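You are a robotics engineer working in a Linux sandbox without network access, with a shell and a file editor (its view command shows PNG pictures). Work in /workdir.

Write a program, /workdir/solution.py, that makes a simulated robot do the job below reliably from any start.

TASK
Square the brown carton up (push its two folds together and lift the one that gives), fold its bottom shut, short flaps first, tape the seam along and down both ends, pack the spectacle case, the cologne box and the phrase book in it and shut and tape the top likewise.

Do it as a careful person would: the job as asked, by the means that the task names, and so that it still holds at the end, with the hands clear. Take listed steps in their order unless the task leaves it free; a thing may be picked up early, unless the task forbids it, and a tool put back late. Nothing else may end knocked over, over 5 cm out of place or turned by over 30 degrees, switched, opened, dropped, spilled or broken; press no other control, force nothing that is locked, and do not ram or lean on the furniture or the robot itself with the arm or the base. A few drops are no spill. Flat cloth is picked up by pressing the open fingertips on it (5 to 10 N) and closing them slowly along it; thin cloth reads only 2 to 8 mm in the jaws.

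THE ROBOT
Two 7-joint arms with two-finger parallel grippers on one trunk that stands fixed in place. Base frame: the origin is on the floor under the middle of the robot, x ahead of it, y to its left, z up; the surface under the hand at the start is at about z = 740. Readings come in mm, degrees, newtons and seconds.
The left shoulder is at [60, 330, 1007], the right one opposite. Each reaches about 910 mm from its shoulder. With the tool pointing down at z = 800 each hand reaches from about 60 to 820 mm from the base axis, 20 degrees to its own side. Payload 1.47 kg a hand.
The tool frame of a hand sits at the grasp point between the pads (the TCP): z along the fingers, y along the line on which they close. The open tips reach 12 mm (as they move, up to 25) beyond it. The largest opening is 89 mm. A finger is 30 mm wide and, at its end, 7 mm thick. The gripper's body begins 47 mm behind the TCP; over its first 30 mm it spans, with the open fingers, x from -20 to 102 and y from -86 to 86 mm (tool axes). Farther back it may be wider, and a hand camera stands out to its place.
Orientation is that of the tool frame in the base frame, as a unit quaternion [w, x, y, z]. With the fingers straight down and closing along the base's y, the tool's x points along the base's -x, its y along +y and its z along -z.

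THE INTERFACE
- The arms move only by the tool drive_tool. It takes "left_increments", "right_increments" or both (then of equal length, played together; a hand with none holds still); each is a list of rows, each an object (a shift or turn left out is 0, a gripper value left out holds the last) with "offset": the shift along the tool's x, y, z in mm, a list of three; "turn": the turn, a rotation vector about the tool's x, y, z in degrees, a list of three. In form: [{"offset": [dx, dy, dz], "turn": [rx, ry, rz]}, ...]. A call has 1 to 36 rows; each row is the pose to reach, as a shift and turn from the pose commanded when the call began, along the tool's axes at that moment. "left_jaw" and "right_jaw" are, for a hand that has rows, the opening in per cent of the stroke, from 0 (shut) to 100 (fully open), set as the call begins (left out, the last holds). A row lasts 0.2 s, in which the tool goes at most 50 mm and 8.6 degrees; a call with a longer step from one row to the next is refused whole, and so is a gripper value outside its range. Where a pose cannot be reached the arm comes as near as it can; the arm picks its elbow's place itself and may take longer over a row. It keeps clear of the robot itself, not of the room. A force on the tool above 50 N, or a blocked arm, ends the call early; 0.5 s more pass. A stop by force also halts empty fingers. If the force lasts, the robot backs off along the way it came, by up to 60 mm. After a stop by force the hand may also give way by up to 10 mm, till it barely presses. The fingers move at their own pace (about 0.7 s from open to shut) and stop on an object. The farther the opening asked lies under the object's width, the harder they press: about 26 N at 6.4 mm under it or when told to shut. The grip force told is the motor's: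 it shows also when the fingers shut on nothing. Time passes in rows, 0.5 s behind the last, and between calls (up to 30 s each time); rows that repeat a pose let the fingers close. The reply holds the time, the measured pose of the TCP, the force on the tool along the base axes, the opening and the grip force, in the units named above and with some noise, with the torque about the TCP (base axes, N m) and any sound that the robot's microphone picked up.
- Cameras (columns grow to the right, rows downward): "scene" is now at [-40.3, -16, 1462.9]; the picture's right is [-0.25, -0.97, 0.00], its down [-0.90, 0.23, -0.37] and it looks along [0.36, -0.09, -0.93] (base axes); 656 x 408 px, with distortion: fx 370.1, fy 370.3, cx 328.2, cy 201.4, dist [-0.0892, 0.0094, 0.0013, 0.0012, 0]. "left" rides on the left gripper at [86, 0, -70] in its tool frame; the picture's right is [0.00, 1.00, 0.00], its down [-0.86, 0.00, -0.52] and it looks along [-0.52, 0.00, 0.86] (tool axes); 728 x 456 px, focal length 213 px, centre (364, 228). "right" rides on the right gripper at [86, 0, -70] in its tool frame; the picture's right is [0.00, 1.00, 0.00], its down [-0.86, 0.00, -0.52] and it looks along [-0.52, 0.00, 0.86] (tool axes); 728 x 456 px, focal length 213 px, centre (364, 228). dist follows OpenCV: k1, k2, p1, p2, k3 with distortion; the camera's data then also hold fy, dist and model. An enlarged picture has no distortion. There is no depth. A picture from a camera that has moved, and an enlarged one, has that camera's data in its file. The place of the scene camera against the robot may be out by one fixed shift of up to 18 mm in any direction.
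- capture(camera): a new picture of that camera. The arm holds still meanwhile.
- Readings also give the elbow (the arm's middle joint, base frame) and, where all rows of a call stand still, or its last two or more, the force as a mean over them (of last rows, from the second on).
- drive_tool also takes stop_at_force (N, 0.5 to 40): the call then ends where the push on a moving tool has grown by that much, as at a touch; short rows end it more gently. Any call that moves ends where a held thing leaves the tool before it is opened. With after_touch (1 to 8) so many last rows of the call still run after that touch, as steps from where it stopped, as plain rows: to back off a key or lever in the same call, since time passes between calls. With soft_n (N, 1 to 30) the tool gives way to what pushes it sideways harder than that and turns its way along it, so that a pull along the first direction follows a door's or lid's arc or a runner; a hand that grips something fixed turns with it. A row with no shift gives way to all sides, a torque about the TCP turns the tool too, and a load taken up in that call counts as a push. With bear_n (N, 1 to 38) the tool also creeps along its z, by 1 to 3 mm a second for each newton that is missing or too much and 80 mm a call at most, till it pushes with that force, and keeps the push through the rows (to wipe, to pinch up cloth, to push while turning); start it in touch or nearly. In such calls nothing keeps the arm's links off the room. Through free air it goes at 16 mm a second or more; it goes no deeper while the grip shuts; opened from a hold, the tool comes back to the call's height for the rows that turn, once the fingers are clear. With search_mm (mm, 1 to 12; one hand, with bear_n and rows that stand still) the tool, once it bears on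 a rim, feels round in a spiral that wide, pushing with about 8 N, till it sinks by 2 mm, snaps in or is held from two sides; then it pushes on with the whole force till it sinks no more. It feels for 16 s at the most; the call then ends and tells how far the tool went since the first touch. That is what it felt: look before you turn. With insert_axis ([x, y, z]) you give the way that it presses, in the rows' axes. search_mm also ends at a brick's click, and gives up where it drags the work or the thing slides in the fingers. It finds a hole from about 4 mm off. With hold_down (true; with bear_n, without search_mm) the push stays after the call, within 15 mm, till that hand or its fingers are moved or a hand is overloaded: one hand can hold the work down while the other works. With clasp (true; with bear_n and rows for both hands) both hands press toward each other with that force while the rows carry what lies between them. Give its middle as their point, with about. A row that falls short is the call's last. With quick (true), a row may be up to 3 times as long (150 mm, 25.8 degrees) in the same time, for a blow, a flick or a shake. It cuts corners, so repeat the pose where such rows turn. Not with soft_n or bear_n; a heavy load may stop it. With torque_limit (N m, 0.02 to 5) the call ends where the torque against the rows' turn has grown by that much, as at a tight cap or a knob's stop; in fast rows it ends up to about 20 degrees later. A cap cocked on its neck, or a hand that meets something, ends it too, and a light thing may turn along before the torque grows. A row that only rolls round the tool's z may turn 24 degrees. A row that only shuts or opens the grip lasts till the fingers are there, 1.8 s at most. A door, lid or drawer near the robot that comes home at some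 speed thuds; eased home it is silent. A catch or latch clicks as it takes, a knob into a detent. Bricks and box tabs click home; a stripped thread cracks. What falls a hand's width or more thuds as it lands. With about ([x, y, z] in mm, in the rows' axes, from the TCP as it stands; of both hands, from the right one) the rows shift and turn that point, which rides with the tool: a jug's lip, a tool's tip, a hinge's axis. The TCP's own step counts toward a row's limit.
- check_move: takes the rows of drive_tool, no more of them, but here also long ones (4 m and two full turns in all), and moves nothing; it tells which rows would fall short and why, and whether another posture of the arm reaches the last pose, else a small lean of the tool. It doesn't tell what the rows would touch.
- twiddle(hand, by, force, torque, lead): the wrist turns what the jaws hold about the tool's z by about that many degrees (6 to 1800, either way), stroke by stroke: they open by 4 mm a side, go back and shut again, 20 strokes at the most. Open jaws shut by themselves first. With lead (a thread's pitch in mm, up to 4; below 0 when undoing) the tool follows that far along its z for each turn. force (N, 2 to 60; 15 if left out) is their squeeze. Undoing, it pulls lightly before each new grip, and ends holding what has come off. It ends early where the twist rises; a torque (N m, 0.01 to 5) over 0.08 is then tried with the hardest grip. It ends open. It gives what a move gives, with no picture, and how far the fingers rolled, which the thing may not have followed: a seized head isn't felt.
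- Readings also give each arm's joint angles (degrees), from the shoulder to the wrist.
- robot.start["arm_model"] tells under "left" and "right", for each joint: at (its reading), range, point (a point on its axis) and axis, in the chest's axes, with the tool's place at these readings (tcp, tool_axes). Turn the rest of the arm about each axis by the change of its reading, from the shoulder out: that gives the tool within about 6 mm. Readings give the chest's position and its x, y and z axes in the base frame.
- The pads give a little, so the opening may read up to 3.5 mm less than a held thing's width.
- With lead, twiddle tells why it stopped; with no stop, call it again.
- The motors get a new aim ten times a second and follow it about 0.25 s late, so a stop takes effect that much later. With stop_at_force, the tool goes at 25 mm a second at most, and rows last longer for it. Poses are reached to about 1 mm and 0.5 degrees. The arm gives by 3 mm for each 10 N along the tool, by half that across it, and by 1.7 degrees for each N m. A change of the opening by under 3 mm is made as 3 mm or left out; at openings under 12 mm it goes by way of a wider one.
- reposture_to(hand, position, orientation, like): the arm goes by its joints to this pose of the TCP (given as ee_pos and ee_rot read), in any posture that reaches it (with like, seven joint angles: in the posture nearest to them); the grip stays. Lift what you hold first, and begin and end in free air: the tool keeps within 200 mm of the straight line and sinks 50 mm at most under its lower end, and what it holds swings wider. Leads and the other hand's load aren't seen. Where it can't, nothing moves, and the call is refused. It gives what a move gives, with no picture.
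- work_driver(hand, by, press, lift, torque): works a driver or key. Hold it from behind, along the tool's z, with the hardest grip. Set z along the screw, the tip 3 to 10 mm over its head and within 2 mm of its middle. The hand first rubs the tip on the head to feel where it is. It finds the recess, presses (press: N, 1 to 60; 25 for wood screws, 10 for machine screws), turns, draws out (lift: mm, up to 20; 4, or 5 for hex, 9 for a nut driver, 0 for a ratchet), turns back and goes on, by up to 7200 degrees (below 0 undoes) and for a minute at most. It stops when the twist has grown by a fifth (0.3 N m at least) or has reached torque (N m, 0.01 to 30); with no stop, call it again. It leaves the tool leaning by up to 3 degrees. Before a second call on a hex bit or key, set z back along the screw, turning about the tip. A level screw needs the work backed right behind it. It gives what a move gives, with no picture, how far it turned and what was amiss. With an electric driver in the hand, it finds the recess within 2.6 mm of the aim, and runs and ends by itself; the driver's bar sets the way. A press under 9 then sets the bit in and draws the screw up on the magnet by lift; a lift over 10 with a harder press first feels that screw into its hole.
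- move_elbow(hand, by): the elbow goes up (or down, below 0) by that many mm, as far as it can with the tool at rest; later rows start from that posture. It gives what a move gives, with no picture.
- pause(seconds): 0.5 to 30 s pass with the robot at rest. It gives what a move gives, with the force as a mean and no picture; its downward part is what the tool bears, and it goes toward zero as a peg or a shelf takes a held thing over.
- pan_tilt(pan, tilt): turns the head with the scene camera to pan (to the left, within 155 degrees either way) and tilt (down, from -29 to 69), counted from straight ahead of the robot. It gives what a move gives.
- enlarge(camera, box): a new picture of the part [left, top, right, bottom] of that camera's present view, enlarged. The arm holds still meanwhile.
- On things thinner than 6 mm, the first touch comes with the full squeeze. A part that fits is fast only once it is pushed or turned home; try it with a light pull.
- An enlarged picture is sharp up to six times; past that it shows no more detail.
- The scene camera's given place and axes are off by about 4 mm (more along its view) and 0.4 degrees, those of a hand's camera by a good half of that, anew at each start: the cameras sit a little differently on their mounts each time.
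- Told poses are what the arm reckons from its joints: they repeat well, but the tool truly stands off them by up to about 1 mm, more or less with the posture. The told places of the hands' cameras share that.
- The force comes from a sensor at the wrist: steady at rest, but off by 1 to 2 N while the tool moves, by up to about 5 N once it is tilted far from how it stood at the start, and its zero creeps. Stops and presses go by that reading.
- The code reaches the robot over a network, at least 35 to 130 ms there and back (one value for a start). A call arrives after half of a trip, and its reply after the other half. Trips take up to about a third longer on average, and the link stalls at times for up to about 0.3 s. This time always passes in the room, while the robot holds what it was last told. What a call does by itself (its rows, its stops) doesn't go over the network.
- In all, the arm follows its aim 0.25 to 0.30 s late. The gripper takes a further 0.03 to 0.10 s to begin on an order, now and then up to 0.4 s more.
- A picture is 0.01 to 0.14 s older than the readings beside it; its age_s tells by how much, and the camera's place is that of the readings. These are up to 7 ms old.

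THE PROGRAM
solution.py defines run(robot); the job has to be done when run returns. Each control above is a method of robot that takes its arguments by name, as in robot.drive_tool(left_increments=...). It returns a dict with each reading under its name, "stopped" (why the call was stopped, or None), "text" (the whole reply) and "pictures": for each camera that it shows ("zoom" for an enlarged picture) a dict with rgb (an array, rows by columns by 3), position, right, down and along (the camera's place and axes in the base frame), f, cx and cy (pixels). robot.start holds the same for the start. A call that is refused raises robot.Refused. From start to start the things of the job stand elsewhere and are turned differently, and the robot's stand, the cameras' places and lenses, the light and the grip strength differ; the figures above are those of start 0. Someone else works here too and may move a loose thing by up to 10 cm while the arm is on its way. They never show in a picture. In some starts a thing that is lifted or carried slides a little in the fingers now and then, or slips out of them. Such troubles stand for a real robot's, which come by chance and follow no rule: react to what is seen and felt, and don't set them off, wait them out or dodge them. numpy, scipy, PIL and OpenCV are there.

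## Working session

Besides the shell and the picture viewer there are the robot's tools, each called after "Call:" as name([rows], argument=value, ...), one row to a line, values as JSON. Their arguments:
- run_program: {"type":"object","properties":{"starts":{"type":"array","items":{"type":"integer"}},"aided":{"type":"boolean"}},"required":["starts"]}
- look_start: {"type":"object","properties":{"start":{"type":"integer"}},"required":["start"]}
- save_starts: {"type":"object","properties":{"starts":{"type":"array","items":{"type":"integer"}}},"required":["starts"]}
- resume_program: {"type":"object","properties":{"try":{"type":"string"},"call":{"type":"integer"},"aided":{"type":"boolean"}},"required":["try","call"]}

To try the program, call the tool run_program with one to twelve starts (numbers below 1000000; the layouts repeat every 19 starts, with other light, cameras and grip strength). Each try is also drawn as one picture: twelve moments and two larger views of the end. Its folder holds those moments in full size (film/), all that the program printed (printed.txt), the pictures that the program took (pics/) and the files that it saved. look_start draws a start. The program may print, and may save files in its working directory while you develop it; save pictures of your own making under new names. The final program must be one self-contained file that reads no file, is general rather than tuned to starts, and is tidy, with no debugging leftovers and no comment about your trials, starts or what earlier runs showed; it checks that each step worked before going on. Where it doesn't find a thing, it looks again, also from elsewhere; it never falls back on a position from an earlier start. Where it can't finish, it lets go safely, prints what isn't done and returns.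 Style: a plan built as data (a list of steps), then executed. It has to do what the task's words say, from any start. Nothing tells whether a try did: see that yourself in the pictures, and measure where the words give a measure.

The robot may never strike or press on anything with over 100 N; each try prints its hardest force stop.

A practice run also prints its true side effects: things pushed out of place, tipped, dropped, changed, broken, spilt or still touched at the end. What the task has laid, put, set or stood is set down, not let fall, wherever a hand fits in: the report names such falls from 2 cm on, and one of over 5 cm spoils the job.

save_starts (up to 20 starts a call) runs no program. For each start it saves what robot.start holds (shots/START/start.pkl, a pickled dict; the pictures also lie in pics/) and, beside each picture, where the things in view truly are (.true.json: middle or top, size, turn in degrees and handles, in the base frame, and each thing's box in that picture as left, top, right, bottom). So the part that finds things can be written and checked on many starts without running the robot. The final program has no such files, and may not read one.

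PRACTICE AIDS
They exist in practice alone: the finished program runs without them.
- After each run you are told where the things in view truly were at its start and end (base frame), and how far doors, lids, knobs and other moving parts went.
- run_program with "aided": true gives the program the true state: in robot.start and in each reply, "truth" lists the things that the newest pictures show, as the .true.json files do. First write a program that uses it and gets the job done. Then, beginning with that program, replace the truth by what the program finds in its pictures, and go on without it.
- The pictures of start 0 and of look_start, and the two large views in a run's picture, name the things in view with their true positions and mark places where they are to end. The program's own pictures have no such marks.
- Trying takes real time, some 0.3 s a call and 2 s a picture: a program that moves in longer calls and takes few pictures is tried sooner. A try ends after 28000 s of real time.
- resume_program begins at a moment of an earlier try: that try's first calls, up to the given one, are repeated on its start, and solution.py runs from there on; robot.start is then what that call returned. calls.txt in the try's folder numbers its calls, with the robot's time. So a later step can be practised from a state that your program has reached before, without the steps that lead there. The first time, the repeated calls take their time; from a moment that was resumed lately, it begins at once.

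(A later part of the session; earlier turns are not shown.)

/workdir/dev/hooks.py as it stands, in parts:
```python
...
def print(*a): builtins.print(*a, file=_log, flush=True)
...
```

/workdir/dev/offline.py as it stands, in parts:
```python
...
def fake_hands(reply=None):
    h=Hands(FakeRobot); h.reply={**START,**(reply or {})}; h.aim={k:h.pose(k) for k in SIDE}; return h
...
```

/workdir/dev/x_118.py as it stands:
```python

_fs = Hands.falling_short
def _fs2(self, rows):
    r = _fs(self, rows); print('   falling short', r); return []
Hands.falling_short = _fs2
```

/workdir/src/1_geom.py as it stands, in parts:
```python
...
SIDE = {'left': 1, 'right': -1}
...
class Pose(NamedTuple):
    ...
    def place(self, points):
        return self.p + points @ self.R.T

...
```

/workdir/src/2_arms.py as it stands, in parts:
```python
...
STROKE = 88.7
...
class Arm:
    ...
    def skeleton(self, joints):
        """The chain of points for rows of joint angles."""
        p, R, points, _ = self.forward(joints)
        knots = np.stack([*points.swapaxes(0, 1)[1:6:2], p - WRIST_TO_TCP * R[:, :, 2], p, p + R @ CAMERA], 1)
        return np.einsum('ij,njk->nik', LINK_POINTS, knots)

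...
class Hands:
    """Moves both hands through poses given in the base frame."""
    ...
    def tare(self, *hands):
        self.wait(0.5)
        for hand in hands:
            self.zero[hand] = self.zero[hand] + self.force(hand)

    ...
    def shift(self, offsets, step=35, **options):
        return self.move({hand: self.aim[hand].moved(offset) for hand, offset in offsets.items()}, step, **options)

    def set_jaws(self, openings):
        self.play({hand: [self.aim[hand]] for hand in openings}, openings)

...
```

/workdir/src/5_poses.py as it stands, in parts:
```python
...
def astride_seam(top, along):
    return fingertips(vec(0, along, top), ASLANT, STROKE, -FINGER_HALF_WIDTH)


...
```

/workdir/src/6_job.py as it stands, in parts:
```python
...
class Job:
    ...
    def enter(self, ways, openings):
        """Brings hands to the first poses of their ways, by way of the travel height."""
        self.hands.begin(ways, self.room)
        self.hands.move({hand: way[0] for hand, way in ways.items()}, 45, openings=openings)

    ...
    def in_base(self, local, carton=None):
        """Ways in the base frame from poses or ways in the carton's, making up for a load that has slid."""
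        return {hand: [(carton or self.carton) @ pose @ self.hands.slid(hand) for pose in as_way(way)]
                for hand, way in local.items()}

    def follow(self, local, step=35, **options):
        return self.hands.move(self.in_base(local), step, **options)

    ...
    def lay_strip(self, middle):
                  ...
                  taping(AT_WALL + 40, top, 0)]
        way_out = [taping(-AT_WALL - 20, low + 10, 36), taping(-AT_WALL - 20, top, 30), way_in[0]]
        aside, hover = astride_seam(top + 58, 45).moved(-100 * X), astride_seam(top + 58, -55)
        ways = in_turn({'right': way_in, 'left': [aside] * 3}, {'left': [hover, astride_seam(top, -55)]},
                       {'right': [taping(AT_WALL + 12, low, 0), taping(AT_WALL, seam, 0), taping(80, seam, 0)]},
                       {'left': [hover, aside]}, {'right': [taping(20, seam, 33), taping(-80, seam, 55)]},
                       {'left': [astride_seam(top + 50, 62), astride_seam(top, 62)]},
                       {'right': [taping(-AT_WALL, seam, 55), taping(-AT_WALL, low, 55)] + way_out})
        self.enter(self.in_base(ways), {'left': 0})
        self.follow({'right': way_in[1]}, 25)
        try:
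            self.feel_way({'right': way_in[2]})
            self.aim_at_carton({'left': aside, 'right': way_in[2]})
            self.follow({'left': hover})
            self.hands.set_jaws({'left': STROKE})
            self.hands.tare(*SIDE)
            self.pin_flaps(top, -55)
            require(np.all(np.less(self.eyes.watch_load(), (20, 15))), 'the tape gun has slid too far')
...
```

```bash
cd /workdir; cat runs/068_start118/log.txt | cut -c1-170 | awk 'NR<=45 || /Could|heard|>>|==|tape|at \[/' | head -150
```

```text
== 4 tape the bottom call 213 t 396
   214 l [ 357.9   -9.4 1129.7] F [0.6 0.9 0.6] w 88.9
   214 r [ 359.4 -495.7 1130.1] F [ 0.3 -0.5  0. ] w 88.5
   215 l q [-42 -38  -5 123  -3  94 -46] fault 0.17
   falling short []
   217 l [ 229.9  539.5 1130.1] F [-0.3 -0.1  0.3] w 88.9
   218 l [ 229.9  539.5 1130. ] F [-0.3  0.   0.4] w 88.9
   219 r q [ -43    6  -17   92   46   89 -102] fault 0.66
   falling short []
   221 r [ 454.4 -664.2 1130.3] F [ 0.  -0.8  0.2] w 88.5
   222 r [ 454.2 -664.6  902.1] F [-0.2 -0.8  0.8] w 62.3
   see tape gun [r] at [ 627.6 -553.9] 37.6 bend 0 misfit 0.02 moved 18 err [0.9 1.6] 0.6
   224 r [ 450.7 -647.6  901.3] F [ 0.  -0.7  0.2] w 62.3
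   see tape gun [r] at [ 627.8 -554. ] 37.7 bend 3 misfit 0.02 moved 0 err [1.1 1.1] 0.7
   226 r [ 450.8 -647.6  901.4] F [ 0.2 -1.   0.2] w 62.3
   228 r [ 451.2 -647.8  771.4] F [-0.2  0.1  0.4] w 62.3
   229 r [ 451.2 -647.8  771.5] F [-0.4  0.   0.1] w 22.0
   inhand tape gun [ 1.8  0.8 -3.7] 0.7 misfit 0.03 true centre [ 36.4 -16.3  39.9]
   231 r [ 450.4 -647.8  815.9] F [-0.2  0.2 -4.2] w 22.0
   232 r [ 450.8 -647.6 1209.6] F [-0.3  0.1 -3.8] w 22.0
   233 r q [-30 -25   4 100   2 104 -23] fault 0.15
   234 l q [ 43 -55  19 159   4  17  13] fault 0.24
   235 >> left hand would fall short: row 22 (row 22: the arm would meet the other arm; short by 10.0 mm and 0.0 degrees; another posture of the arm reaches the last pose
   falling short ['left']
   236 l [ 259.8 -240.3 1130.1] F [1.1 0.5 1.3] w 88.9
   236 r [ 347.7 -436.7 1209.8] F [ 0.   0.5 -3.9] w 22.0
   237 l [ 260.  -239.6  985.8] F [1.3 0.  1.5] w 0.0
   237 r [ 347.7 -436.4 1135.3] F [ 0.1  0.7 -4.1] w 22.0
   238 r [ 358.3  -99.6 1134.9] F [ 0.4  0.3 -4.2] w 22.0
   239 r [ 369.   -94.9 1105.9] F [ 0.   0.7 -3.9] w 22.0
   see bottom folded [lr] at [ 360.3 -290.3] -1.5 bend 3 misfit 0.04 moved 1 err [-0.2 -0.3] 0.5
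   242 l [ 259.9 -240.5  985.4] F [1.  0.4 1.1] w 0.0
   242 r [ 368.1  -95.8 1106. ] F [ 0.   0.3 -3.8] w 22.0
   243 l [ 356.9 -343.8  985.3] F [ 1.1 -0.1  1.4] w 0.0
   244 l [ 357.6 -343.2  986.2] F [1.5 0.2 1.2] w 88.9
   246 l [ 358.4 -344.2  937. ] F [0.5 0.3 8.2] w 89.3
   247 l [ 358.8 -344.   934.8] F [0.6 0.4 8.9] w 89.7
   248 l [ 359.1 -343.9  932.8] F [0.7 0.4 9.5] w 89.7
   249 l [ 359.5 -343.8  930.7] F [0.6 2.  9.8] w 89.7
   250 l [ 359.6 -344.   929.2] F [ 0.3  2.3 10. ] w 90.1
   251 l [ 359.4 -344.   928.1] F [ 0.2  2.3 10.4] w 90.1
   252 l [ 359.8 -344.   927.3] F [-0.1  2.8 11.6] w 90.1
   253 l [ 359.7 -344.2  927.1] F [-0.4  1.9 13.6] w 90.1
   254 l [ 359.7 -344.2  927.1] F [-0.5  2.  13.7] w 90.1
   255 l [ 359.6 -344.2  927.1] F [ 0.5  0.9 14.4] w 90.1
   inhand tape gun [ 1.5 -0.1 -5.9] -1.3 misfit 0.03 true centre [ 36.5 -16.5  40.1]
   263 >> heard: rip, rip
   269 >> left hand out of reach, approached as far as the arm can: row 11 (row 11: the arm would meet the other arm; short by 9.0 mm and 0.0 degrees)
   at ['lay_strip:1453', 'follow:1103', 'move:404', 'play:369'] call 273
Could not tape the bottom: a pose is out of reach.
   inhand tape gun [ 2.9  0.7 -4.5] -1.8 misfit 0.03 true centre [ 35.6 -16.3  40.8]
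   see bottom folded [s] at [ 362.3 -303.2] -1.9 bend 24 misfit 0.03 moved 13 err [  3.3 -11.2] 0.1
   see tape gun [s] at [ 631.3 -571.4] 37.3 bend 0 misfit 0.03 moved 18
   see spectacle case [s] at [385.4  49.8] 19.3 bend -0 misfit 0.03 moved 0 err [ 3.4 -6.2] 0.3
   see cologne box [s] at [ 500.1 -112. ] -9.8 bend 0 misfit 0.02 moved 0 err [  9.1 -10. ] 0.2
   see phrase book [s] at [565.4 -10.5] 1.8 bend 0 misfit 0.02 moved 0 err [ 4.4 -7.5] 0.8
   see tape gun [s] at [ 633.4 -573.5] 36.5 bend 0 misfit 0.03 moved 20
   see tape gun [s] at [ 629.6 -570.4] 37.8 bend -0 misfit 0.02 moved 16
   see bottom taped [lr] at [ 358.  -291.7] -1.2 bend 0 misfit 0.04 moved 12 err [-1.   0.3] 0.8
   tape left [  0   0   0   0   0  99 102  67  89]
   see tape gun [r] at [ 627.1 -550.6] 38.1 bend 7 misfit 0.02 moved 20 err [1.8 2.5] 0.1
   see tape gun [r] at [ 627.7 -551.8] 38.0 bend 0 misfit 0.02 moved 1 err [2.2 1.6] -0.0
   inhand tape gun [ 1.7  0.6 -4.8] 0.4 misfit 0.03 true centre [ 36.  -17.1  39.3]
   see bottom folded [lr] at [ 358.1 -290.6] -1.1 bend 29 misfit 0.04 moved 13 err [-0.9  1.4] 0.9
   inhand tape gun [ 1.2 -0.3 -5.4] -1.6 misfit 0.03 true centre [ 35.4 -17.1  40.6]
   360 >> left hand out of reach, approached as far as the arm can: row 11 (row 11: the arm would meet the other arm; short by 8.0 mm and 0.0 degrees)
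   at ['lay_strip:1453', 'follow:1103', 'move:404', 'play:369'] call 364
Could not tape the bottom: a pose is out of reach.
   inhand tape gun [ 2.3 -0.1 -3.8] -1.9 misfit 0.03 true centre [ 35.1 -17.   41.3]
   see bottom folded [s] at [ 362.  -306.4] -1.2 bend 25 misfit 0.03 moved 16 err [  3.  -11.4] 0.8
   see tape gun [s] at [ 633.1 -574.6] 36.6 bend -0 misfit 0.02 moved 23
   see spectacle case [s] at [386.3  49.5] 19.4 bend -0 misfit 0.03 moved 1 err [ 4.3 -6.5] 0.4
   see cologne box [s] at [ 500.4 -112.1] -10.1 bend 0 misfit 0.02 moved 0 err [  9.4 -10.1] -0.1
   see phrase book [s] at [566.6 -10.6] 1.3 bend 0 misfit 0.02 moved 1 err [ 5.6 -7.6] 0.3
   see tape gun [s] at [ 633.3 -571.9] 37.5 bend -0 misfit 0.04 moved 21
   see tape gun [s] at [ 632.  -573.5] 37.2 bend -0 misfit 0.02 moved 22
   see bottom taped [lr] at [ 358.2 -295.2] -1.2 bend 0 misfit 0.04 moved 12 err [-1.3 -0.2] 0.8
   tape left [  0   0   0   0   0  91 104  66  82]
   see tape gun [r] at [ 626.7 -550.6] 38.3 bend -0 misfit 0.02 moved 23 err [1.6 2. ] 0.3
   see tape gun [r] at [ 627.  -550.5] 38.7 bend 3 misfit 0.02 moved 0 err [2.2 1.3] 0.7
   inhand tape gun [ 1.4  0.8 -3.5] 0.6 misfit 0.03 true centre [ 35.5 -16.8  39.5]
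   419 >> left hand would fall short: row 22, 23 (row 22: the arm would meet the other arm; short by 47.0 mm and 0.0 degrees; another posture of the arm reaches the last 
   see bottom folded [lr] at [ 358.4 -292.8] -1.5 bend 32 misfit 0.04 moved 14 err [-1.1  2.2] 0.5
   inhand tape gun [ 1.  -0.2 -5.8] -1.0 misfit 0.03 true centre [ 36.1 -17.4  40.1]
   451 >> left hand out of reach, approached as far as the arm can: row 11 (row 11: the arm would meet the other arm; short by 6.0 mm and 0.0 degrees)
   at ['lay_strip:1453', 'follow:1103', 'move:404', 'play:369'] call 455
Could not tape the bottom: a pose is out of reach.
   inhand tape gun [ 2.2  0.1 -3.7] -2.0 misfit 0.03 true centre [ 35.  -17.3  41. ]
   see bottom folded [s] at [ 362.5 -308.8] -0.9 bend 25 misfit 0.03 moved 17 err [  3.5 -12.3] 1.1
   see tape gun [s] at [ 632.6 -571.3] 37.5 bend -0 misfit 0.02 moved 22
   see spectacle case [s] at [385.5  49.7] 19.0 bend -0 misfit 0.03 moved 1 err [ 3.5 -6.3] -0.0
   see cologne box [s] at [ 500.9 -111.8] -9.9 bend 0 misfit 0.02 moved 1 err [ 9.9 -9.8] 0.1
   see phrase book [s] at [566.1 -10.1] 1.6 bend 0 misfit 0.02 moved 1 err [ 5.1 -7.1] 0.6
   see bottom taped [lr] at [ 357.8 -295.6] -0.9 bend 0 misfit 0.04 moved 14 err [-1.2  0.9] 1.1
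   tape left [  0   0   0   0   0  95 106  70  66]
   see tape gun [r] at [ 627.2 -549.1] 38.8 bend 4 misfit 0.02 moved 23 err [1.5 2.4] 0.8
   see tape gun [r] at [ 627.5 -551.2] 38.6 bend -0 misfit 0.02 moved 2 err [1.5 0.9] 0.6
   inhand tape gun [ 1.9  0.3 -3.8] 0.6 misfit 0.03 true centre [ 36.1 -17.1  39.9]
   506 >> left hand would fall short: row 15, 16, 17, 18, 19, 20, 21, 22, 28 (row 15: the arm would meet the other arm; short by 40.0 mm and 0.0 degrees; another posture 
   see bottom folded [lr] at [ 358.4 -294.8] -1.2 bend 35 misfit 0.04 moved 15 err [-0.6  1.7] 0.8
   inhand tape gun [ 1.7  0.1 -5.3] -1.3 misfit 0.03 true centre [ 36.3 -16.6  41.3]
   538 >> left hand out of reach, approached as far as the arm can: row 11 (row 11: the arm would meet the other arm; short by 3.0 mm and 0.0 degrees)
   at ['lay_strip:1453', 'follow:1103', 'move:404', 'play:369'] call 542
Could not tape the bottom: a pose is out of reach.
   inhand tape gun [ 2.9  0.4 -3.3] -2.2 misfit 0.03 true centre [ 35.1 -16.4  42.1]
   see bottom folded [s] at [ 362.  -311.4] -1.0 bend 26 misfit 0.03 moved 17 err [  3.5 -12.4] -0.0
   see tape gun [s] at [ 632.7 -571.4] 37.5 bend -0 misfit 0.03 moved 21
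   see spectacle case [s] at [385.2  50.2] 19.5 bend -0 misfit 0.03 moved 1 err [ 3.2 -5.8] 0.5
   see cologne box [s] at [ 500.8 -112. ] -9.8 bend -0 misfit 0.02 moved 0 err [  9.8 -10. ] 0.2
   see phrase book [s] at [566.2 -10.1] 1.7 bend -0 misfit 0.02 moved 0 err [ 5.2 -7.1] 0.7
   see bottom taped [lr] at [ 357.9 -298.7] -0.6 bend 0 misfit 0.04 moved 13 err [-0.6  0.3] 0.4
   tape left [ 0  0  0  0  0 95 97 72 76]
   see tape gun [r] at [ 626.2 -549.1] 39.0 bend 7 misfit 0.02 moved 23 err [0.6 1.9] -0.0
   see tape gun [r] at [ 626.1 -549.6] 39.0 bend 8 misfit 0.02 moved 0 err [0.5 1.3] 0.0
   inhand tape gun [ 2.5  0.5 -4. ] 0.3 misfit 0.03 true centre [ 36.7 -17.3  40. ]
   593 >> left hand would fall short: row 15 (row 15: the arm would meet the other arm; short by 37.0 mm and 0.0 degrees; another posture of the arm reaches the last pose
   see bottom folded [lr] at [ 357.6 -298.3] -0.6 bend 25 misfit 0.04 moved 14 err [-0.9  0.7] 0.4
   inhand tape gun [ 2.1 -0.2 -5. ] -1.4 misfit 0.03 true centre [ 37.1 -16.6  40.8]
   626 >> heard: rip, rip, rip, rip, rip, rip
   638 >> heard: rip, rip
   heard rrr|r|||r|srr|r|||r|srr|r|||r|srr|r|||r|srr|r|||r|rrrrrrr|r|rrr|s
   inhand tape gun [ 3.4 -0.  -2.6] -1.7 misfit 0.03 true centre [ 35.8 -17.3  42.4]
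   see bottom taped [lr] at [ 357.9 -300.8] -0.3 bend 4 misfit 0.05 moved 3 err [-1.1  0.2] 0.7
   tape left [105 106 102 106 105 103 101  83  67]
   tape right [106 107 107 107 107 107 107  60  61]
```

```bash
cd /workdir; cat >> dev/x_118.py <<'E'
ATTEMPTS = 1
Job.give_up = lambda job: None
_c2 = Hands.call
def _c3(self, name, **k):
    r = _c2(self, name, **k)
    if name == 'drive_tool': print('      J', json.dumps([r['left_joint angles'], r['right_joint angles'], r['left_elbow'], r['right_elbow']]))
    return r
Hands.call = _c3
E
dev/build v quiet from=67:4 s=118 to=5 extra=dev/x_118.py
```

```text
resume 067_start118 213
```

Call:
resume_program(try="067_start118", call=213, aided=true)

```text
start 118: the program ran to its end; ended at 490 s after 61 calls; force stops 0; side effects: lost gun is still touched; picture: runs/069_start118/film.png
truly, at the start (base frame, mm): brown carton middle [440.0, -253.0, 742.0], turned -77.0 degrees; spectacle case middle [382.0, 56.0, 757.0], turned 19.0 degrees; brown carton inside top [399.0, -262.0, 813.0], turned -77.0 degrees; cologne box middle [426.0, -73.0, 758.0], turned 81.0 degrees; phrase book middle [561.0, -3.0, 753.0], turned 91.0 degrees; brown carton back wall middle [472.0, -389.0, 751.0], turned to 178.0 degrees (shut 90.0, open 0.0); red tape gun middle [481.0, -596.0, 769.0], turned 34.0 degrees; brown carton back top flap middle [554.0, -369.0, 751.0], turned to 0.0 degrees (shut 90.0, open 0.0); brown carton back bottom flap middle [391.0, -408.0, 751.0], turned to 0.0 degrees (shut 90.0, open 0.0); brown carton front top flap middle [521.0, -233.0, 742.0], turned to 0.0 degrees (shut 90.0, open 0.0); brown carton front bottom flap middle [358.0, -272.0, 742.0], turned to 0.0 degrees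 (shut 90.0, open 0.0); brown carton left wall middle [431.0, -218.0, 748.0], turned to 2.0 degrees (shut 90.0, open 0.0); carton leaflet middle [775.0, -338.0, 873.0], turned -89.0 degrees; brown carton left top flap middle [509.0, -200.0, 748.0], turned to 0.0 degrees (shut 90.0, open 0.0); brown carton left bottom flap middle [354.0, -237.0, 748.0], turned to 0.0 degrees (shut 90.0, open 0.0); grey paperback book middle [730.0, 270.0, 1055.0], turned -84.0 degrees
truly, at the end (base frame, mm): brown carton middle [287.0, -286.0, 859.0], turned -92.0 degrees; spectacle case middle [382.0, 56.0, 757.0], turned 19.0 degrees; brown carton inside top [359.0, -289.0, 901.0], turned -92.0 degrees; cologne box middle [491.0, -102.0, 758.0], turned 80.0 degrees; phrase book middle [561.0, -3.0, 753.0], turned 91.0 degrees; red tape gun middle [388.0, -423.0, 1089.0], turned -1.0 degrees; brown carton front bottom flap middle [323.0, -287.0, 907.0], turned to 90.5 degrees (shut 90.0, open 0.0); brown carton left bottom flap middle [360.0, -221.0, 901.0], turned to 94.4 degrees (shut 90.0, open 0.0); brown carton back bottom flap middle [395.0, -297.0, 907.0], turned to 90.5 degrees (shut 90.0, open 0.0); brown carton left wall middle [363.0, -185.0, 859.0], turned to 87.2 degrees (shut 90.0, open 0.0); brown carton right bottom flap middle [358.0, -363.0, 899.0], turned to 96.6 degrees (shut 90.0, open 0.0); brown carton front top flap middle [288.0, -286.0, 775.0], turned to 1.2 degrees (shut 90.0, open 0.0); brown carton back wall middle [430.0, -298.0, 859.0], turned to 92.8 degrees (shut 90.0, open 0.0); brown carton left top flap middle [363.0, -185.0, 779.0], turned to 0.0 degrees (shut 90.0, open 0.0)
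truly, parts that move: brown carton back wall turns from 90 (shut) to 0 (open) degrees: 178 at the start, 92.8 to 178 on the way, 92.8 at the end; brown carton back top flap turns from 90 (shut) to 0 (open) degrees: 0 at the start, 0 to 1.4 on the way, 1.4 at the end; brown carton back bottom flap turns from 90 (shut) to 0 (open) degrees: 0 at the start, 0 to 90.5 on the way, 90.5 at the end; brown carton front top flap turns from 90 (shut) to 0 (open) degrees: 0 at the start, -0.1 to 1.2 on the way, 1.2 at the end; brown carton front bottom flap turns from 90 (shut) to 0 (open) degrees: 0 at the start, 0 to 90.5 on the way, 90.5 at the end; brown carton left wall turns from 90 (shut) to 0 (open) degrees: 2 at the start, 2 to 87.2 on the way, 87.2 at the end; brown carton left top flap turns from 90 (shut) to 0 (open) degrees: 0 at the start, 0 to 0 on the way, 0 at the end; brown carton left bottom flap turns from 90 (shut) to 0 (open) degrees: 0 at the start, 0 to 94.4 on the way, 94.4 at the end
```

```bash
cd /workdir; cat > /tmp/t2.py <<'E'
exec(open('/workdir/dev/offline.py').read())
h=fake_hands()
prev=''
for l in open(sys.argv[1]):
    if l.startswith('      J'):
        ql,qr,el,er=json.loads(l[8:]); L=h.arms['left'].skeleton(np.array([ql]))[0]; R=h.arms['right'].skeleton(np.array([qr]))[0]
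        g=np.linalg.norm(L[:,None]-R,axis=2); k=np.unravel_index(g.argmin(),g.shape); g2=g[:,:8]; k2=np.unravel_index(g2.argmin(),g2.shape)
        print(prev[:60].ljust(60),np.array(ql).astype(int),np.array(qr).astype(int),f'gap {g.min():.0f}',tuple(map(int,k)),f'{g2.min():.0f}',tuple(map(int,k2)),'elb',np.array(er).astype(int))
    else: prev=l.strip()
    if '>>' in l or 'Could' in l: print(l.strip()[:160])
E
python3 /tmp/t2.py runs/069_start118/log.txt | tail -32 | cut -c1-200
```

```text
239 r [ 369.2  -94.6 1105.8] F [ 0.8  0.7 -3.9] w 22.0       [-28 -35  97 132  -6  -8  48] [-19  23  56  80  10 121  45] gap 157 (16, 2) 157 (16, 2) elb [ 208 -334 1264]
242 r [ 369.5  -96.5 1105.5] F [ 0.4  0.5 -3.7] w 22.0       [-28 -35  97 132  -6  -8  48] [-19  22  56  80  11 121  45] gap 158 (16, 2) 158 (16, 2) elb [ 207 -336 1266]
243 l [ 357.3 -343.3  985.2] F [0.7 0.2 1.6] w 0.0           [-70 -39 129 102  -9  -2  44] [-19  22  56  80  11 121  45] gap 150 (10, 15) 161 (11, 2) elb [ 207 -336 1266]
244 l [ 357.5 -343.4  985.7] F [1.1 0.4 1.7] w 88.9          [-70 -39 129 102  -9  -2  44] [-19  22  56  80  11 121  45] gap 149 (10, 15) 161 (11, 2) elb [ 207 -336 1266]
246 l [ 358.3 -344.5  937.3] F [0.3 0.7 8.1] w 89.7          [-71 -46 129 103  -6  -8  47] [-19  22  56  80  11 121  45] gap 165 (10, 15) 175 (11, 2) elb [ 207 -336 1266]
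247 l [ 358.8 -344.2  935.4] F [ 1.  -0.1  8.2] w 89.7       [-71 -46 129 103  -6  -8  47] [-19  22  56  80  11 121  45] gap 166 (10, 15) 175 (11, 2) elb [ 207 -336 1266]
248 l [ 358.7 -344.   933. ] F [0.7 0.  9.1] w 89.7          [-71 -47 129 103  -6  -9  47] [-19  22  56  80  11 121  45] gap 168 (10, 15) 176 (11, 2) elb [ 207 -336 1266]
249 l [ 359.3 -344.1  931.4] F [ 0.6 -0.1  9.3] w 90.1       [-71 -47 129 103  -6  -9  47] [-19  22  56  80  11 121  45] gap 168 (10, 15) 177 (11, 2) elb [ 207 -336 1266]
250 l [ 359.3 -344.1  929.6] F [0.4 0.  9.8] w 90.1          [-71 -47 129 103  -6  -9  47] [-19  22  56  80  11 121  45] gap 170 (10, 15) 178 (11, 2) elb [ 207 -336 1266]
251 l [ 359.4 -344.   927.5] F [ 0.2  2.4 10.4] w 90.1       [-71 -47 129 103  -6  -9  47] [-19  22  56  80  11 121  45] gap 171 (10, 15) 178 (11, 2) elb [ 207 -336 1266]
252 l [ 359.5 -344.   927.2] F [ 0.2  1.4 12.2] w 90.1       [-71 -47 129 103  -5 -10  47] [-19  22  56  80  11 121  45] gap 170 (10, 15) 179 (11, 2) elb [ 207 -336 1266]
253 l [ 359.4 -344.2  927.1] F [-0.2  2.  13.6] w 90.1       [-71 -47 129 103  -5 -10  47] [-19  22  56  80  11 121  45] gap 170 (10, 15) 179 (11, 2) elb [ 207 -336 1266]
254 l [ 359.4 -344.2  927. ] F [-0.4  2.5 14.7] w 90.1       [-71 -48 129 103  -5 -10  47] [-19  22  56  80  11 121  45] gap 171 (10, 15) 180 (11, 2) elb [ 207 -336 1266]
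256 r [ 368.8  -97.3 1104.3] F [-0.1 -0.1  0.2] w 22.0       [-71 -48 129 103  -5 -10  47] [-20  20  56  82  10 119  43] gap 169 (10, 15) 183 (11, 1) elb [ 197 -334 1270]
257 r [ 367.5 -137.  1059.9] F [-0.2  1.4 -0.3] w 22.0       [-71 -48 129 103  -5 -10  47] [-27  14  54  93  10 114  33] gap 143 (10, 15) 188 (11, 1) elb [ 172 -339 1282]
258 r [ 367.3 -141.9 1060.8] F [0.4 3.6 0.1] w 22.0          [-71 -48 129 103  -5 -10  47] [-28  13  54  94  10 114  31] gap 143 (10, 15) 188 (11, 1) elb [ 167 -340 1284]
259 r [ 367.5 -146.5 1060.7] F [ 0.2  5.4 -0.3] w 22.4       [-71 -48 129 103  -5 -10  47] [-29  13  54  95  11 114  30] gap 144 (10, 15) 188 (11, 1) elb [ 165 -340 1285]
260 r [ 367.1 -148.7 1061.1] F [ 0.2  6.3 -0.3] w 22.4       [-71 -48 129 103  -5 -10  47] [-30  12  54  95  11 114  29] gap 144 (10, 15) 189 (11, 1) elb [ 162 -339 1286]
261 r [ 367.  -150.1 1061. ] F [0.1 6.9 0.4] w 22.4          [-71 -48 129 103  -5 -10  47] [-30  12  54  95  11 114  28] gap 143 (10, 15) 190 (11, 1) elb [ 162 -340 1287]
262 r [ 367.4 -150.8 1092.9] F [ 0.3  5.9 -0.9] w 22.8       [-71 -48 129 103  -5 -10  47] [-29  12  54  90  12 119  30] gap 159 (10, 15) 188 (11, 1) elb [ 162 -339 1285]
263 r [ 366.7 -152.4 1115.4] F [0.  2.8 2.8] w 22.4          [-71 -48 129 103  -5 -10  47] [-28  13  53  85  11 123  33] gap 170 (12, 15) 188 (11, 1) elb [ 168 -339 1284]
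264 r [ 366.3 -160.6 1117. ] F [-0.2  0.8  6.6] w 22.0       [-71 -48 129 103  -5 -10  47] [-28  13  53  85  10 124  33] gap 167 (12, 15) 188 (11, 1) elb [ 166 -338 1285]
265 r [ 366.5 -161.  1116.9] F [-0.2  0.9  9.2] w 22.0       [-71 -48 129 103  -5 -10  47] [-28  13  53  85  10 124  33] gap 167 (12, 15) 188 (11, 1) elb [ 166 -339 1285]
266 r [ 366.2 -176.6 1116.7] F [-0.1  1.   9.2] w 22.0       [-71 -48 129 103  -5 -10  47] [-30  11  52  86  10 125  30] gap 161 (12, 15) 189 (11, 1) elb [ 160 -340 1287]
267 l [ 356.5 -343.6  952.6] F [ 0.  -0.4 -0.4] w 88.9       [-71 -43 129 103  -7  -6  45] [-30  11  52  86  10 125  30] gap 146 (12, 15) 184 (11, 2) elb [ 160 -340 1287]
268 >> left hand out of reach, approached as far as the arm can: row 11 (row 11: the arm would meet the other arm; short by 9.0 mm and 0.0 degrees)
268 l [ 266.3 -246.6  986.4] F [ 0.2 -0.1 -0.3] w 0.0        [-31 -35 100 131  -4  -8  46] [-30  11  52  86  10 125  30] gap 126 (16, 15) 181 (16, 2) elb [ 160 -340 1287]
269 r [ 366.5 -176.5 1122.4] F [-0.2 -0.2 -0.4] w 22.0       [-31 -35 100 131  -4  -8  46] [-29  11  52  85  10 125  30] gap 128 (16, 15) 180 (16, 2) elb [ 160 -340 1287]
270 r [ 366.  -177.  1141.8] F [-0.3 -0.2 -0.3] w 22.0       [-25 -31  92 129  -5  -2  43] [-28  12  52  81  11 128  32] gap 127 (16, 15) 168 (16, 3) elb [ 165 -340 1286]
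271 l [ 260.7 -241.1  985.8] F [ 0.2 -0.5 -0.2] w 0.0        [-29 -36  98 132  -4  -8  46] [-29  12  52  81  11 128  32] gap 134 (16, 15) 178 (16, 2) elb [ 165 -340 1286]
272 r [ 349.1 -438.5 1128.5] F [-0.1 -0.3 -0.2] w 22.0       [-29 -35  98 132  -4  -8  46] [-30 -33   5 120   4  90 -23] gap 208 (14, 0) 208 (14, 0) elb [ -38 -266 1281]
Could not tape the bottom: a pose is out of reach.
```

```bash
cd /workdir; cat dev/do; dev/do <<'E'
sub(J,"""        self.enter(self.in_base(ways), {'left': 0})
        self.follow({'right': way_in[1]}, 25)""","""
        def stand_aside(lift):
            \"\"\"Only with its knuckles drawn in does the left hand pass the right shoulder.\"\"\"
            hands.shift(lift, 10)
            hands.set_jaws({'left': 0})
            self.follow({'left': [hover, aside]}, 20)

        hands.set_jaws({'left': 0})
        self.enter(self.in_base(ways), {})
        self.follow({'right': way_in[1]}, 25)""")
E
grep -n "def lay_strip" -A48 src/6_job.py | head -5
```

```text
#!/bin/bash
# run a python edit script from stdin with ed.py loaded
cd /workdir/dev && python3 -c "from ed import *
import sys; exec(sys.stdin.read())"
421:    def lay_strip(self, middle):
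422-        """One strip: up the left end, along the seam, down the right end, cut on the blade."""
423-        top = middle + LONG_HINGE + HALF_BOARD
424-        seam, low = top + ROLLER, top - TAIL
425-        way_in = [carrying_gun(-AT_WALL - 60, top + 85), carrying_gun(AT_WALL + 35, top + 85),
```

```bash
cd /workdir; cp /tmp/src_bak_064/6_job.py src/6_job.py; diff -r /tmp/src_bak_064 src; dev/do <<'E'
sub(J,"""        self.enter(self.in_base(ways), {'left': 0})
        self.follow({'right': way_in[1]}, 25)""","""        # Only with its fingers shut does the left hand pass the right shoulder.
        self.hands.set_jaws({'left': 0})
        self.enter(self.in_base(ways), {})
        self.follow({'right': way_in[1]}, 25)""")
sub(J,"""            self.hands.set_jaws({'left': STROKE})
            self.hands.tare(*SIDE)
""","""            self.hands.tare(*SIDE)
""")
sub(J,"""            self.follow({'left': [hover, hover, aside]}, 20, openings={'left': 0})
""","""            self.hands.set_jaws({'left': 0})
            self.follow({'left': [hover, aside]}, 20)
""")
sub(J,"""            self.follow({'left': aside}, 20, openings={'left': 0})
""","""            self.hands.set_jaws({'left': 0})
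            self.follow({'left': aside}, 20)
""")
sub(J,"""        self.follow({'left': astride_seam(top + 50, 62)}, openings={'left': STROKE})
""","""        self.follow({'left': astride_seam(top + 50, 62)})
""")
sub(J,'''        """The left hand holds both long flaps down, and the carton in its place."""
''','''        """The left hand holds both long flaps down, and the carton in its place."""
        self.hands.set_jaws({'left': STROKE})
''')
E
grep -n "def lay_strip" -A52 src/6_job.py
```

```text
421:    def lay_strip(self, middle):
422-        """One strip: up the left end, along the seam, down the right end, cut on the blade."""
423-        top = middle + LONG_HINGE + HALF_BOARD
424-        seam, low = top + ROLLER, top - TAIL
425-        way_in = [carrying_gun(-AT_WALL - 60, top + 85), carrying_gun(AT_WALL + 35, top + 85),
426-                  taping(AT_WALL + 40, top, 0)]
427-        way_out = [taping(-AT_WALL - 20, low + 10, 36), taping(-AT_WALL - 20, top, 30), way_in[0]]
428-        aside, hover = astride_seam(top + 58, 45).moved(-100 * X), astride_seam(top + 58, -55)
429-        ways = in_turn({'right': way_in, 'left': [aside] * 3}, {'left': [hover, astride_seam(top, -55)]},
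430-                       {'right': [taping(AT_WALL + 12, low, 0), taping(AT_WALL, seam, 0), taping(80, seam, 0)]},
431-                       {'left': [hover, aside]}, {'right': [taping(20, seam, 33), taping(-80, seam, 55)]},
432-                       {'left': [astride_seam(top + 50, 62), astride_seam(top, 62)]},
433-                       {'right': [taping(-AT_WALL, seam, 55), taping(-AT_WALL, low, 55)] + way_out})
434-        # Only with its fingers shut does the left hand pass the right shoulder.
435-        self.hands.set_jaws({'left': 0})
436-        self.enter(self.in_base(ways), {})
437-        self.follow({'right': way_in[1]}, 25)
438-        try:
439-            self.feel_way({'right': way_in[2]})
440-            self.aim_at_carton({'left': aside, 'right': way_in[2]})
441-            self.follow({'left': hover})
442-            self.hands.tare(*SIDE)
443-            self.pin_flaps(top, -55)
444-            require(np.all(np.less(self.eyes.watch_load(), (20, 15))), 'the tape gun has slid too far')
445-            self.follow({'right': way_in[2]}, 15)
446-            seam += self.tape_left_end(top)
447-            self.follow({'left': astride_seam(top + 25, -55)}, 10)
448-            self.hands.set_jaws({'left': 0})
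449-            self.follow({'left': [hover, aside]}, 20)
450-        except Trouble:
451-            # The arms are crossed here, and part only the way they came.
452-            self.hands.ease_off()
453-            self.hands.shift({'left': 45 * Z, 'right': 20 * Z}, 15)
454-            self.hands.set_jaws({'left': 0})
455-            self.follow({'left': aside}, 20)
456-            self.follow({'right': way_in[::-1]}, 20)
457-            raise
458-        self.follow({'right': [taping(place, seam, np.interp(place, [-20, 80], [55, 0]), -9 * Z)
459-                               for place in sweep(76, -80, 6)]}, 12)
460-        peek(self, 'seam')
461-        self.follow({'left': astride_seam(top + 50, 62)})
462-        self.pin_flaps(top, 62)
463-        self.tape_right_end(top, seam)
464-        self.follow({'right': way_out}, 15)
465-        self.follow({'left': astride_seam(top + 40, 62)}, 10)
466-
467-    def pin_flaps(self, top, along):
468-        """The left hand holds both long flaps down, and the carton in its place."""
469-        self.hands.set_jaws({'left': STROKE})
470-        self.follow({'left': astride_seam(top + 2, along)}, 6)
471-        self.hands.press({'left': -Z}, 17, 3.5)
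472-
473-    def tape_left_end(self, top):
```

```bash
cd /workdir; dev/do <<'E'
sub(J,"""            self.follow({'left': astride_seam(top + 25, -55)}, 10)
            self.hands.set_jaws({'left': 0})
            self.follow({'left': [hover, aside]}, 20)
""","""            self.follow({'left': hover}, 10)
            self.hands.set_jaws({'left': 0})
            self.follow({'left': aside}, 20)
""")
E
dev/build quiet; cat dev/m | head -40; cat dev/t_dry.py | head -60
```

```text
#!/usr/bin/env python3
"""m FIRST [LAST] [s=START] [n=MAXLINES]: short summary of runs (only the unusual lines)"""
import sys,glob,re
O=dict(a.split('=') for a in sys.argv[1:] if '=' in a); P=[a for a in sys.argv[1:] if '=' not in a]
a=int(P[0]); b=int(P[1]) if len(P)>1 else 9999; N=int(O.get('n',14))
for d in sorted(glob.glob('/workdir/runs/*'),key=lambda d:(int(d.split('/')[-1].split('_')[0]),d)):
    n=int(d.split('/')[-1].split('_')[0])
    if not a<=n<=b or ('s' in O and d.split('start')[1] not in O['s'].split(',')): continue
    try: L=open(d+'/log.txt').read().split('\n')
    except FileNotFoundError: print(d,'no log'); continue
    step=''; out=[]; heard=[]; first=None
    for i,l in enumerate(L):
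        s=l.strip(); add=lambda t:out.append(f' [{step}] '+re.sub(r' +',' ',t))
        if l.startswith('=='): step=l.split()[1]; continue
        m=re.search(r' fault (-?[\d.]+)$',l)
        if m and not s.startswith('pack'):
            if float(m[1])>1.3: add(s[:100])
        elif s.startswith('see '):
            mis=float(re.search(r'misfit ([\d.]+)',s)[1]); mv=int(re.search(r'moved (\d+)',s)[1]); e=re.search(r'err \[(.*)\] (\S+)',s)
            big=e and (max(abs(float(v)) for v in e[1].split())>(25 if '[s]' in s else 9) or abs(float(e[2]))>(6 if '[s]' in s else 3))
            former=L[i+1].strip().startswith('see ') and '[lr]' in s and L[i+1].split('[')[0]!=l.split('[')[0] and '[lr]' in L[i+1]
            if former:
                m2=float(re.search(r'misfit ([\d.]+)',L[i+1])[1])
                if mis<m2+.02: add(f'close call {mis} vs {m2} '+s[:20])
            elif mis>.17 or big or (mv>35 and step!='0'): add(s[:120])
        elif s.startswith('inhand'):
            v=[float(x) for x in re.search(r'\[(.*?)\]',s)[1].split()]; ang=float(re.search(r'\] (\S+) misfit',s)[1]); mis=float(re.search(r'misfit ([\d.]+)',s)[1])
            if mis>.17 or abs(v[0])>8 or abs(ang)>(5 if 'gun' in s else 8): add(s[:100])
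        elif s.startswith('heard'): heard.append(s[6:])
        elif s.startswith('tape '):
            if min(map(int,re.findall(r'-?\d+',s)))<45: add(s)
        elif s.startswith('area'):
            if 0<float(s[5:])<.5: add(s[:10])
        elif s.startswith(('put back at','seated at')):
            if abs(float(s.split()[-1]))>7: add(s[:18])
        elif s.startswith('pack fault'):
            if float(s.split()[-1])>1: add(s[:16])
        elif s.startswith('lift'):
            if s!='lift -1': add(s)
        elif s.startswith("at ["): add(re.sub(r"[\[\]',]",'',s)[:90])
exec(open('/workdir/dev/dry.py').read())
for k in map(int,sys.argv[1:]):
    f,t,r=saved(k); print(k,*dry(f,t,r),flush=True)
```

Call:
run_program(starts=[118], aided=true)

```text
start 118: the program ran to its end; ended at 1066 s after 586 calls; force stops 0; side effects: none; picture: runs/070_start118/film.png
truly, at the start (base frame, mm): brown carton middle [440.0, -253.0, 742.0], turned -77.0 degrees; spectacle case middle [382.0, 56.0, 757.0], turned 19.0 degrees; brown carton inside top [399.0, -262.0, 813.0], turned -77.0 degrees; cologne box middle [426.0, -73.0, 758.0], turned 81.0 degrees; phrase book middle [561.0, -3.0, 753.0], turned 91.0 degrees; brown carton back wall middle [472.0, -389.0, 751.0], turned to 178.0 degrees (shut 90.0, open 0.0); red tape gun middle [481.0, -596.0, 769.0], turned 34.0 degrees; brown carton back top flap middle [554.0, -369.0, 751.0], turned to 0.0 degrees (shut 90.0, open 0.0); brown carton back bottom flap middle [391.0, -408.0, 751.0], turned to 0.0 degrees (shut 90.0, open 0.0); brown carton front top flap middle [521.0, -233.0, 742.0], turned to 0.0 degrees (shut 90.0, open 0.0); brown carton front bottom flap middle [358.0, -272.0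, 742.0], turned to 0.0 degrees (shut 90.0, open 0.0); brown carton left wall middle [431.0, -218.0, 748.0], turned to 2.0 degrees (shut 90.0, open 0.0); carton leaflet middle [775.0, -338.0, 873.0], turned -89.0 degrees; brown carton left top flap middle [509.0, -200.0, 748.0], turned to 0.0 degrees (shut 90.0, open 0.0); brown carton left bottom flap middle [354.0, -237.0, 748.0], turned to 0.0 degrees (shut 90.0, open 0.0); grey paperback book middle [730.0, 270.0, 1055.0], turned -84.0 degrees
truly, at the end (base frame, mm): brown carton middle [466.0, -256.0, 790.0], turned -88.0 degrees; brown carton right top flap middle [394.0, -333.0, 834.0], turned to 90.0 degrees (shut 90.0, open 0.0); brown carton right wall middle [397.0, -368.0, 790.0], turned to 87.3 degrees (shut 90.0, open 0.0); brown carton back top flap middle [358.0, -266.0, 838.0], turned to 90.3 degrees (shut 90.0, open 0.0); brown carton back wall middle [322.0, -267.0, 790.0], turned to 92.7 degrees (shut 90.0, open 0.0)
truly, parts that move: brown carton back wall turns from 90 (shut) to 0 (open) degrees: 178 at the start, 53.1 to 178 on the way, 92.7 at the end; brown carton back top flap turns from 90 (shut) to 0 (open) degrees: 0 at the start, -85.7 to 90.3 on the way, 90.3 at the end; brown carton back bottom flap turns from 90 (shut) to 0 (open) degrees: 0 at the start, 0 to 90.6 on the way, 90.1 at the end; brown carton front top flap turns from 90 (shut) to 0 (open) degrees: 0 at the start, -87.7 to 90.3 on the way, 90.3 at the end; brown carton front bottom flap turns from 90 (shut) to 0 (open) degrees: 0 at the start, 0 to 90.4 on the way, 90.1 at the end; brown carton left wall turns from 90 (shut) to 0 (open) degrees: 2 at the start, 2 to 126.9 on the way, 87.3 at the end; brown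 carton left top flap turns from 90 (shut) to 0 (open) degrees: 0 at the start, 0 to 102.7 on the way, 90 at the end; brown carton left bottom flap turns from 90 (shut) to 0 (open) degrees: 0 at the start, 0 to 161.3 on the way, 89.8 at the end
```

```bash
cd /workdir; dev/m 70; cat dev/dry.py; grep -n "see bottom folded" runs/070_start118/log.txt | head -3
```

```text
##### 070_start118 step 15 rr|r|||r|rrrrrrr|r|rrr|s rrr|r|||r|rrrrrrr|r|rr|s
 [0] see tape gun [s] at [213.7 74. ] -172.4 bend 0 misfit 0.36 moved 385
 [10] pack fault 27.41
 [10] inhand cologne box [-12.3 -0.1 11.3] 25.8 misfit 1.00 true centre [-20.1 0.7 16.3]
 [11] inhand phrase book [-2.3 -1.1 -3.2] 1.7 misfit 1.00 true centre [-21.2 0.6 15.6]
"""kinematic dry run of the whole job: dry(flat, things, room, site) -> faults per step"""
exec(open('/workdir/dev/offline.py').read())
def peek(*a): pass
def note(*a): print(*a)
class DryHands(Hands):
    def __init__(s):
        super().__init__(FakeRobot); s.reply=dict(START); s.log=[]
        for h in SIDE: set_joints(s,h,HOME[h])
    def rank_postures(s,*a):
        r=super().rank_postures(*a); s.last=r[1].min(); return r
    def falling_short(s,rows):
        for h,r in rows.items():
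            g=np.array([a.gap(b) for a,b in zip(r,r[1:])]).sum(0); s.longest=np.maximum(getattr(s,'longest',0),g)
        return []
    def call(s,name,**k):
        if name=='reposture_to': set_joints(s,k['hand'],k['like']); s.log.append(s.last)
        return {'stopped':None}
    def play(s,rows,openings=None,**o):
        for h,ps in rows.items():
            q=s.joints(h)[None]
            for p in ps[2::3]+ps[-1:]: q,m=s.arms[h].solve(q,p,3)
            set_joints(s,h,q[0]); s.aim[h]=ps[-1]
    def check_load(s): pass
    def press(s,*a,**k): pass
    def pose(s,h): return s.aim[h] if hasattr(s,'aim') and not getattr(s,'raw',0) else Hands.pose(s,h)
    def opening(s,h): return s.load.grip.width if s.load else 50
_sj=set_joints
def set_joints(h,hand,q): h.raw=1; _sj(h,hand,q); h.raw=0
class DryEyes:
    def __init__(s,h): s.hands=h
    def look(s,c): return []
    def load_in_hand(s): return s.hands.load.grip.tool.inverse()
    def watch_load(s): return 0,0
def dry(flat,things,room,steps=range(1,16),show=('pack fault',)):
    global require,print,find,shows_tape,area_inside
    job=Job(FakeRobot); job.hands=DryHands(); job.eyes=DryEyes(job.hands); job.carton,job.things,job.room=flat,dict(things),room
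    out=[]; notes=[]
    import builtins; require=lambda *a:None; print=lambda *a:notes.append(round(float(a[1]),2)) if a[0] in show else None; find=lambda n,v,g,r:Sighting(g,0,0)
    job.is_packed=lambda n:job.things.pop(n)
    plan=make_plan(job)
    for i in steps:
        job.hands.log=[]
        for a in plan[i].actions: a()
        if plan[i].check: plan[i].check()
        out.append(round(float(max(job.hands.log or [0])),2))
    print=builtins.print
    return job.carton.p[:2],job.hands.longest,out,notes
def layout(k):
    T={t['name']:t for c in('scene','left','right') for t in json.load(open(f'/workdir/shots/{k}/pics/000_{c}.true.json'))['things']}
    st=pickle.load(open(f'/workdir/shots/{k}/start.pkl','rb')); h=fake_hands(st); V=[View(st['pictures'][c],h.outlines()) for c in('scene','left','right')]
    def thing(n):
        t=T.get({'flat':'brown carton','tape gun':'red tape gun'}.get(n,n))
        if t is None: return min((find(n,[v],on_table(450,-200),900) for v in V),key=lambda s:s.misfit).pose
        if n=='flat': return on_table(*t['centre'][:2],t['yaw']+90)@Pose(-70*Y,np.eye(3))
        if n=='tape gun': return on_table(*t['centre'][:2],t['yaw'])@Pose(vec(141.5,-50.2,0),np.eye(3))
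        return on_table(*t['centre'][:2],t['yaw']+(90 if t['size'][0]<t['size'][1] else 0))
    flat=thing('flat'); things={n:thing(n) for n in['tape gun',*ITEMS]}
    return flat,things,find_room(V[0],flat,things)
def saved(k):
    f,t,r=pickle.load(open('/workdir/dev/layouts.pkl','rb'))[k]; return on_table(*f),{n:on_table(*p) for n,p in t.items()},Room(*r)
49:   see bottom folded [lr] at [ 378.8 -278.3] -2.0 bend 4 misfit 0.05 moved 2 err [-1.2  0.2] 0.0
59:   see bottom folded [lr] at [ 379.3 -279.2] -1.5 bend 3 misfit 0.04 moved 1 err [-0.7 -0.7] 0.5
```

```bash
cd /workdir; awk '/^== 9/,/^== 12/' runs/070_start118/log.txt | cut -c1-150
```

```text
== 9 pack the spectacle case call 333 t 607
pack fault 0.07595999361910649
   335 r q [-22 -40 -16 122 -10  96 -36] fault 0.10
   339 l q [ 22 -15  21 104   5  89  62] fault 0.08
   see spectacle case [l] at [377.5  56.7] 19.4 bend 3 misfit 0.09 moved 11 err [-4.5  0.7] 0.4
   inhand spectacle case [ 3.2 -1.8  9. ] -2.1 misfit 0.04 true centre [26.1 -0.2 26.2]
   see flared [l] at [ 384.4 -257. ] 1.7 bend -5 misfit 0.04 moved 3 err [-0.1  2.5] -0.3
   inhand spectacle case [ 2.7 -0.4  8.4] -1.1 misfit 0.03 true centre [26.2 -0.1 26.4]
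seated at 2.981359748607929
area 0.9190525751974524
   peek  wall 87 87 B 90 90 90 90 T 0 0 -43 -42 [457, -254, 790] -88 90
== 10 pack the cologne box call 362 t 652
pack fault 27.411230970407033
   364 l q [-42 -38  -5 123  -3  95 -46] fault 0.09
   368 r q [-12 -12  -4 103   0  89 -49] fault 0.05
   see cologne box [r] at [425.4 -68.3] -7.3 bend 1 misfit 0.08 moved 16 err [-0.6  0.7] -0.3
   see cologne box [r] at [425.9 -68.8] -8.1 bend 5 misfit 0.08 moved 1 err [-0.1  0.2] -1.1
   see cologne box [r] at [436.9  -9.5] -7.2 bend 4 misfit 0.09 moved 1 err [-0.1  0.5] -0.2
pack fault 0.03559348320556167
   391 r q [-11 -19  -6 109  -2  89  -9] fault 0.04
   see cologne box [r] at [439.   -9.6] -7.2 bend -2 misfit 0.07 moved 2 err [2.  0.4] -0.2
   inhand cologne box [-12.3  -0.1  11.3] 25.8 misfit 1.00 true centre [-20.1   0.7  16.3]
   see flared [r] at [ 386.2 -258.5] 1.3 bend -6 misfit 0.03 moved 2 err [0.7 1. ] -0.7
   inhand cologne box [-3.3 -1.2  1.3] -3.4 misfit 0.12 true centre [-19.8  -0.2  16.3]
seated at 0.3578697724151425
area 0.8424550492487124
   peek  wall 87 87 B 90 90 90 90 T 0 0 -43 -42 [457, -254, 790] -88 90
== 11 pack the phrase book call 414 t 734
pack fault 0.09681122639425149
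   416 r q [-12   4  -1  84   0  91 -13] fault 0.10
   see phrase book [r] at [563.5  -1.9] 0.5 bend 0 misfit 0.03 moved 9 err [2.5 1.1] -0.5
   inhand phrase book [-2.3 -1.1 -3.2] 1.7 misfit 1.00 true centre [-21.2   0.6  15.6]
   see flared [r] at [ 386.3 -258.2] 1.1 bend -7 misfit 0.06 moved 0 err [0.8 1.3] -0.9
   inhand phrase book [-2.   1.3 -3.2] -0.4 misfit 0.04 true centre [-21.9   0.   15.7]
seated at 2.5091998176953894
area 0.8774732704532283
   peek  wall 87 87 B 90 90 90 90 T 0 0 -43 -42 [457, -254, 790] -88 90
== 12 fold the top shut call 439 t 778
```

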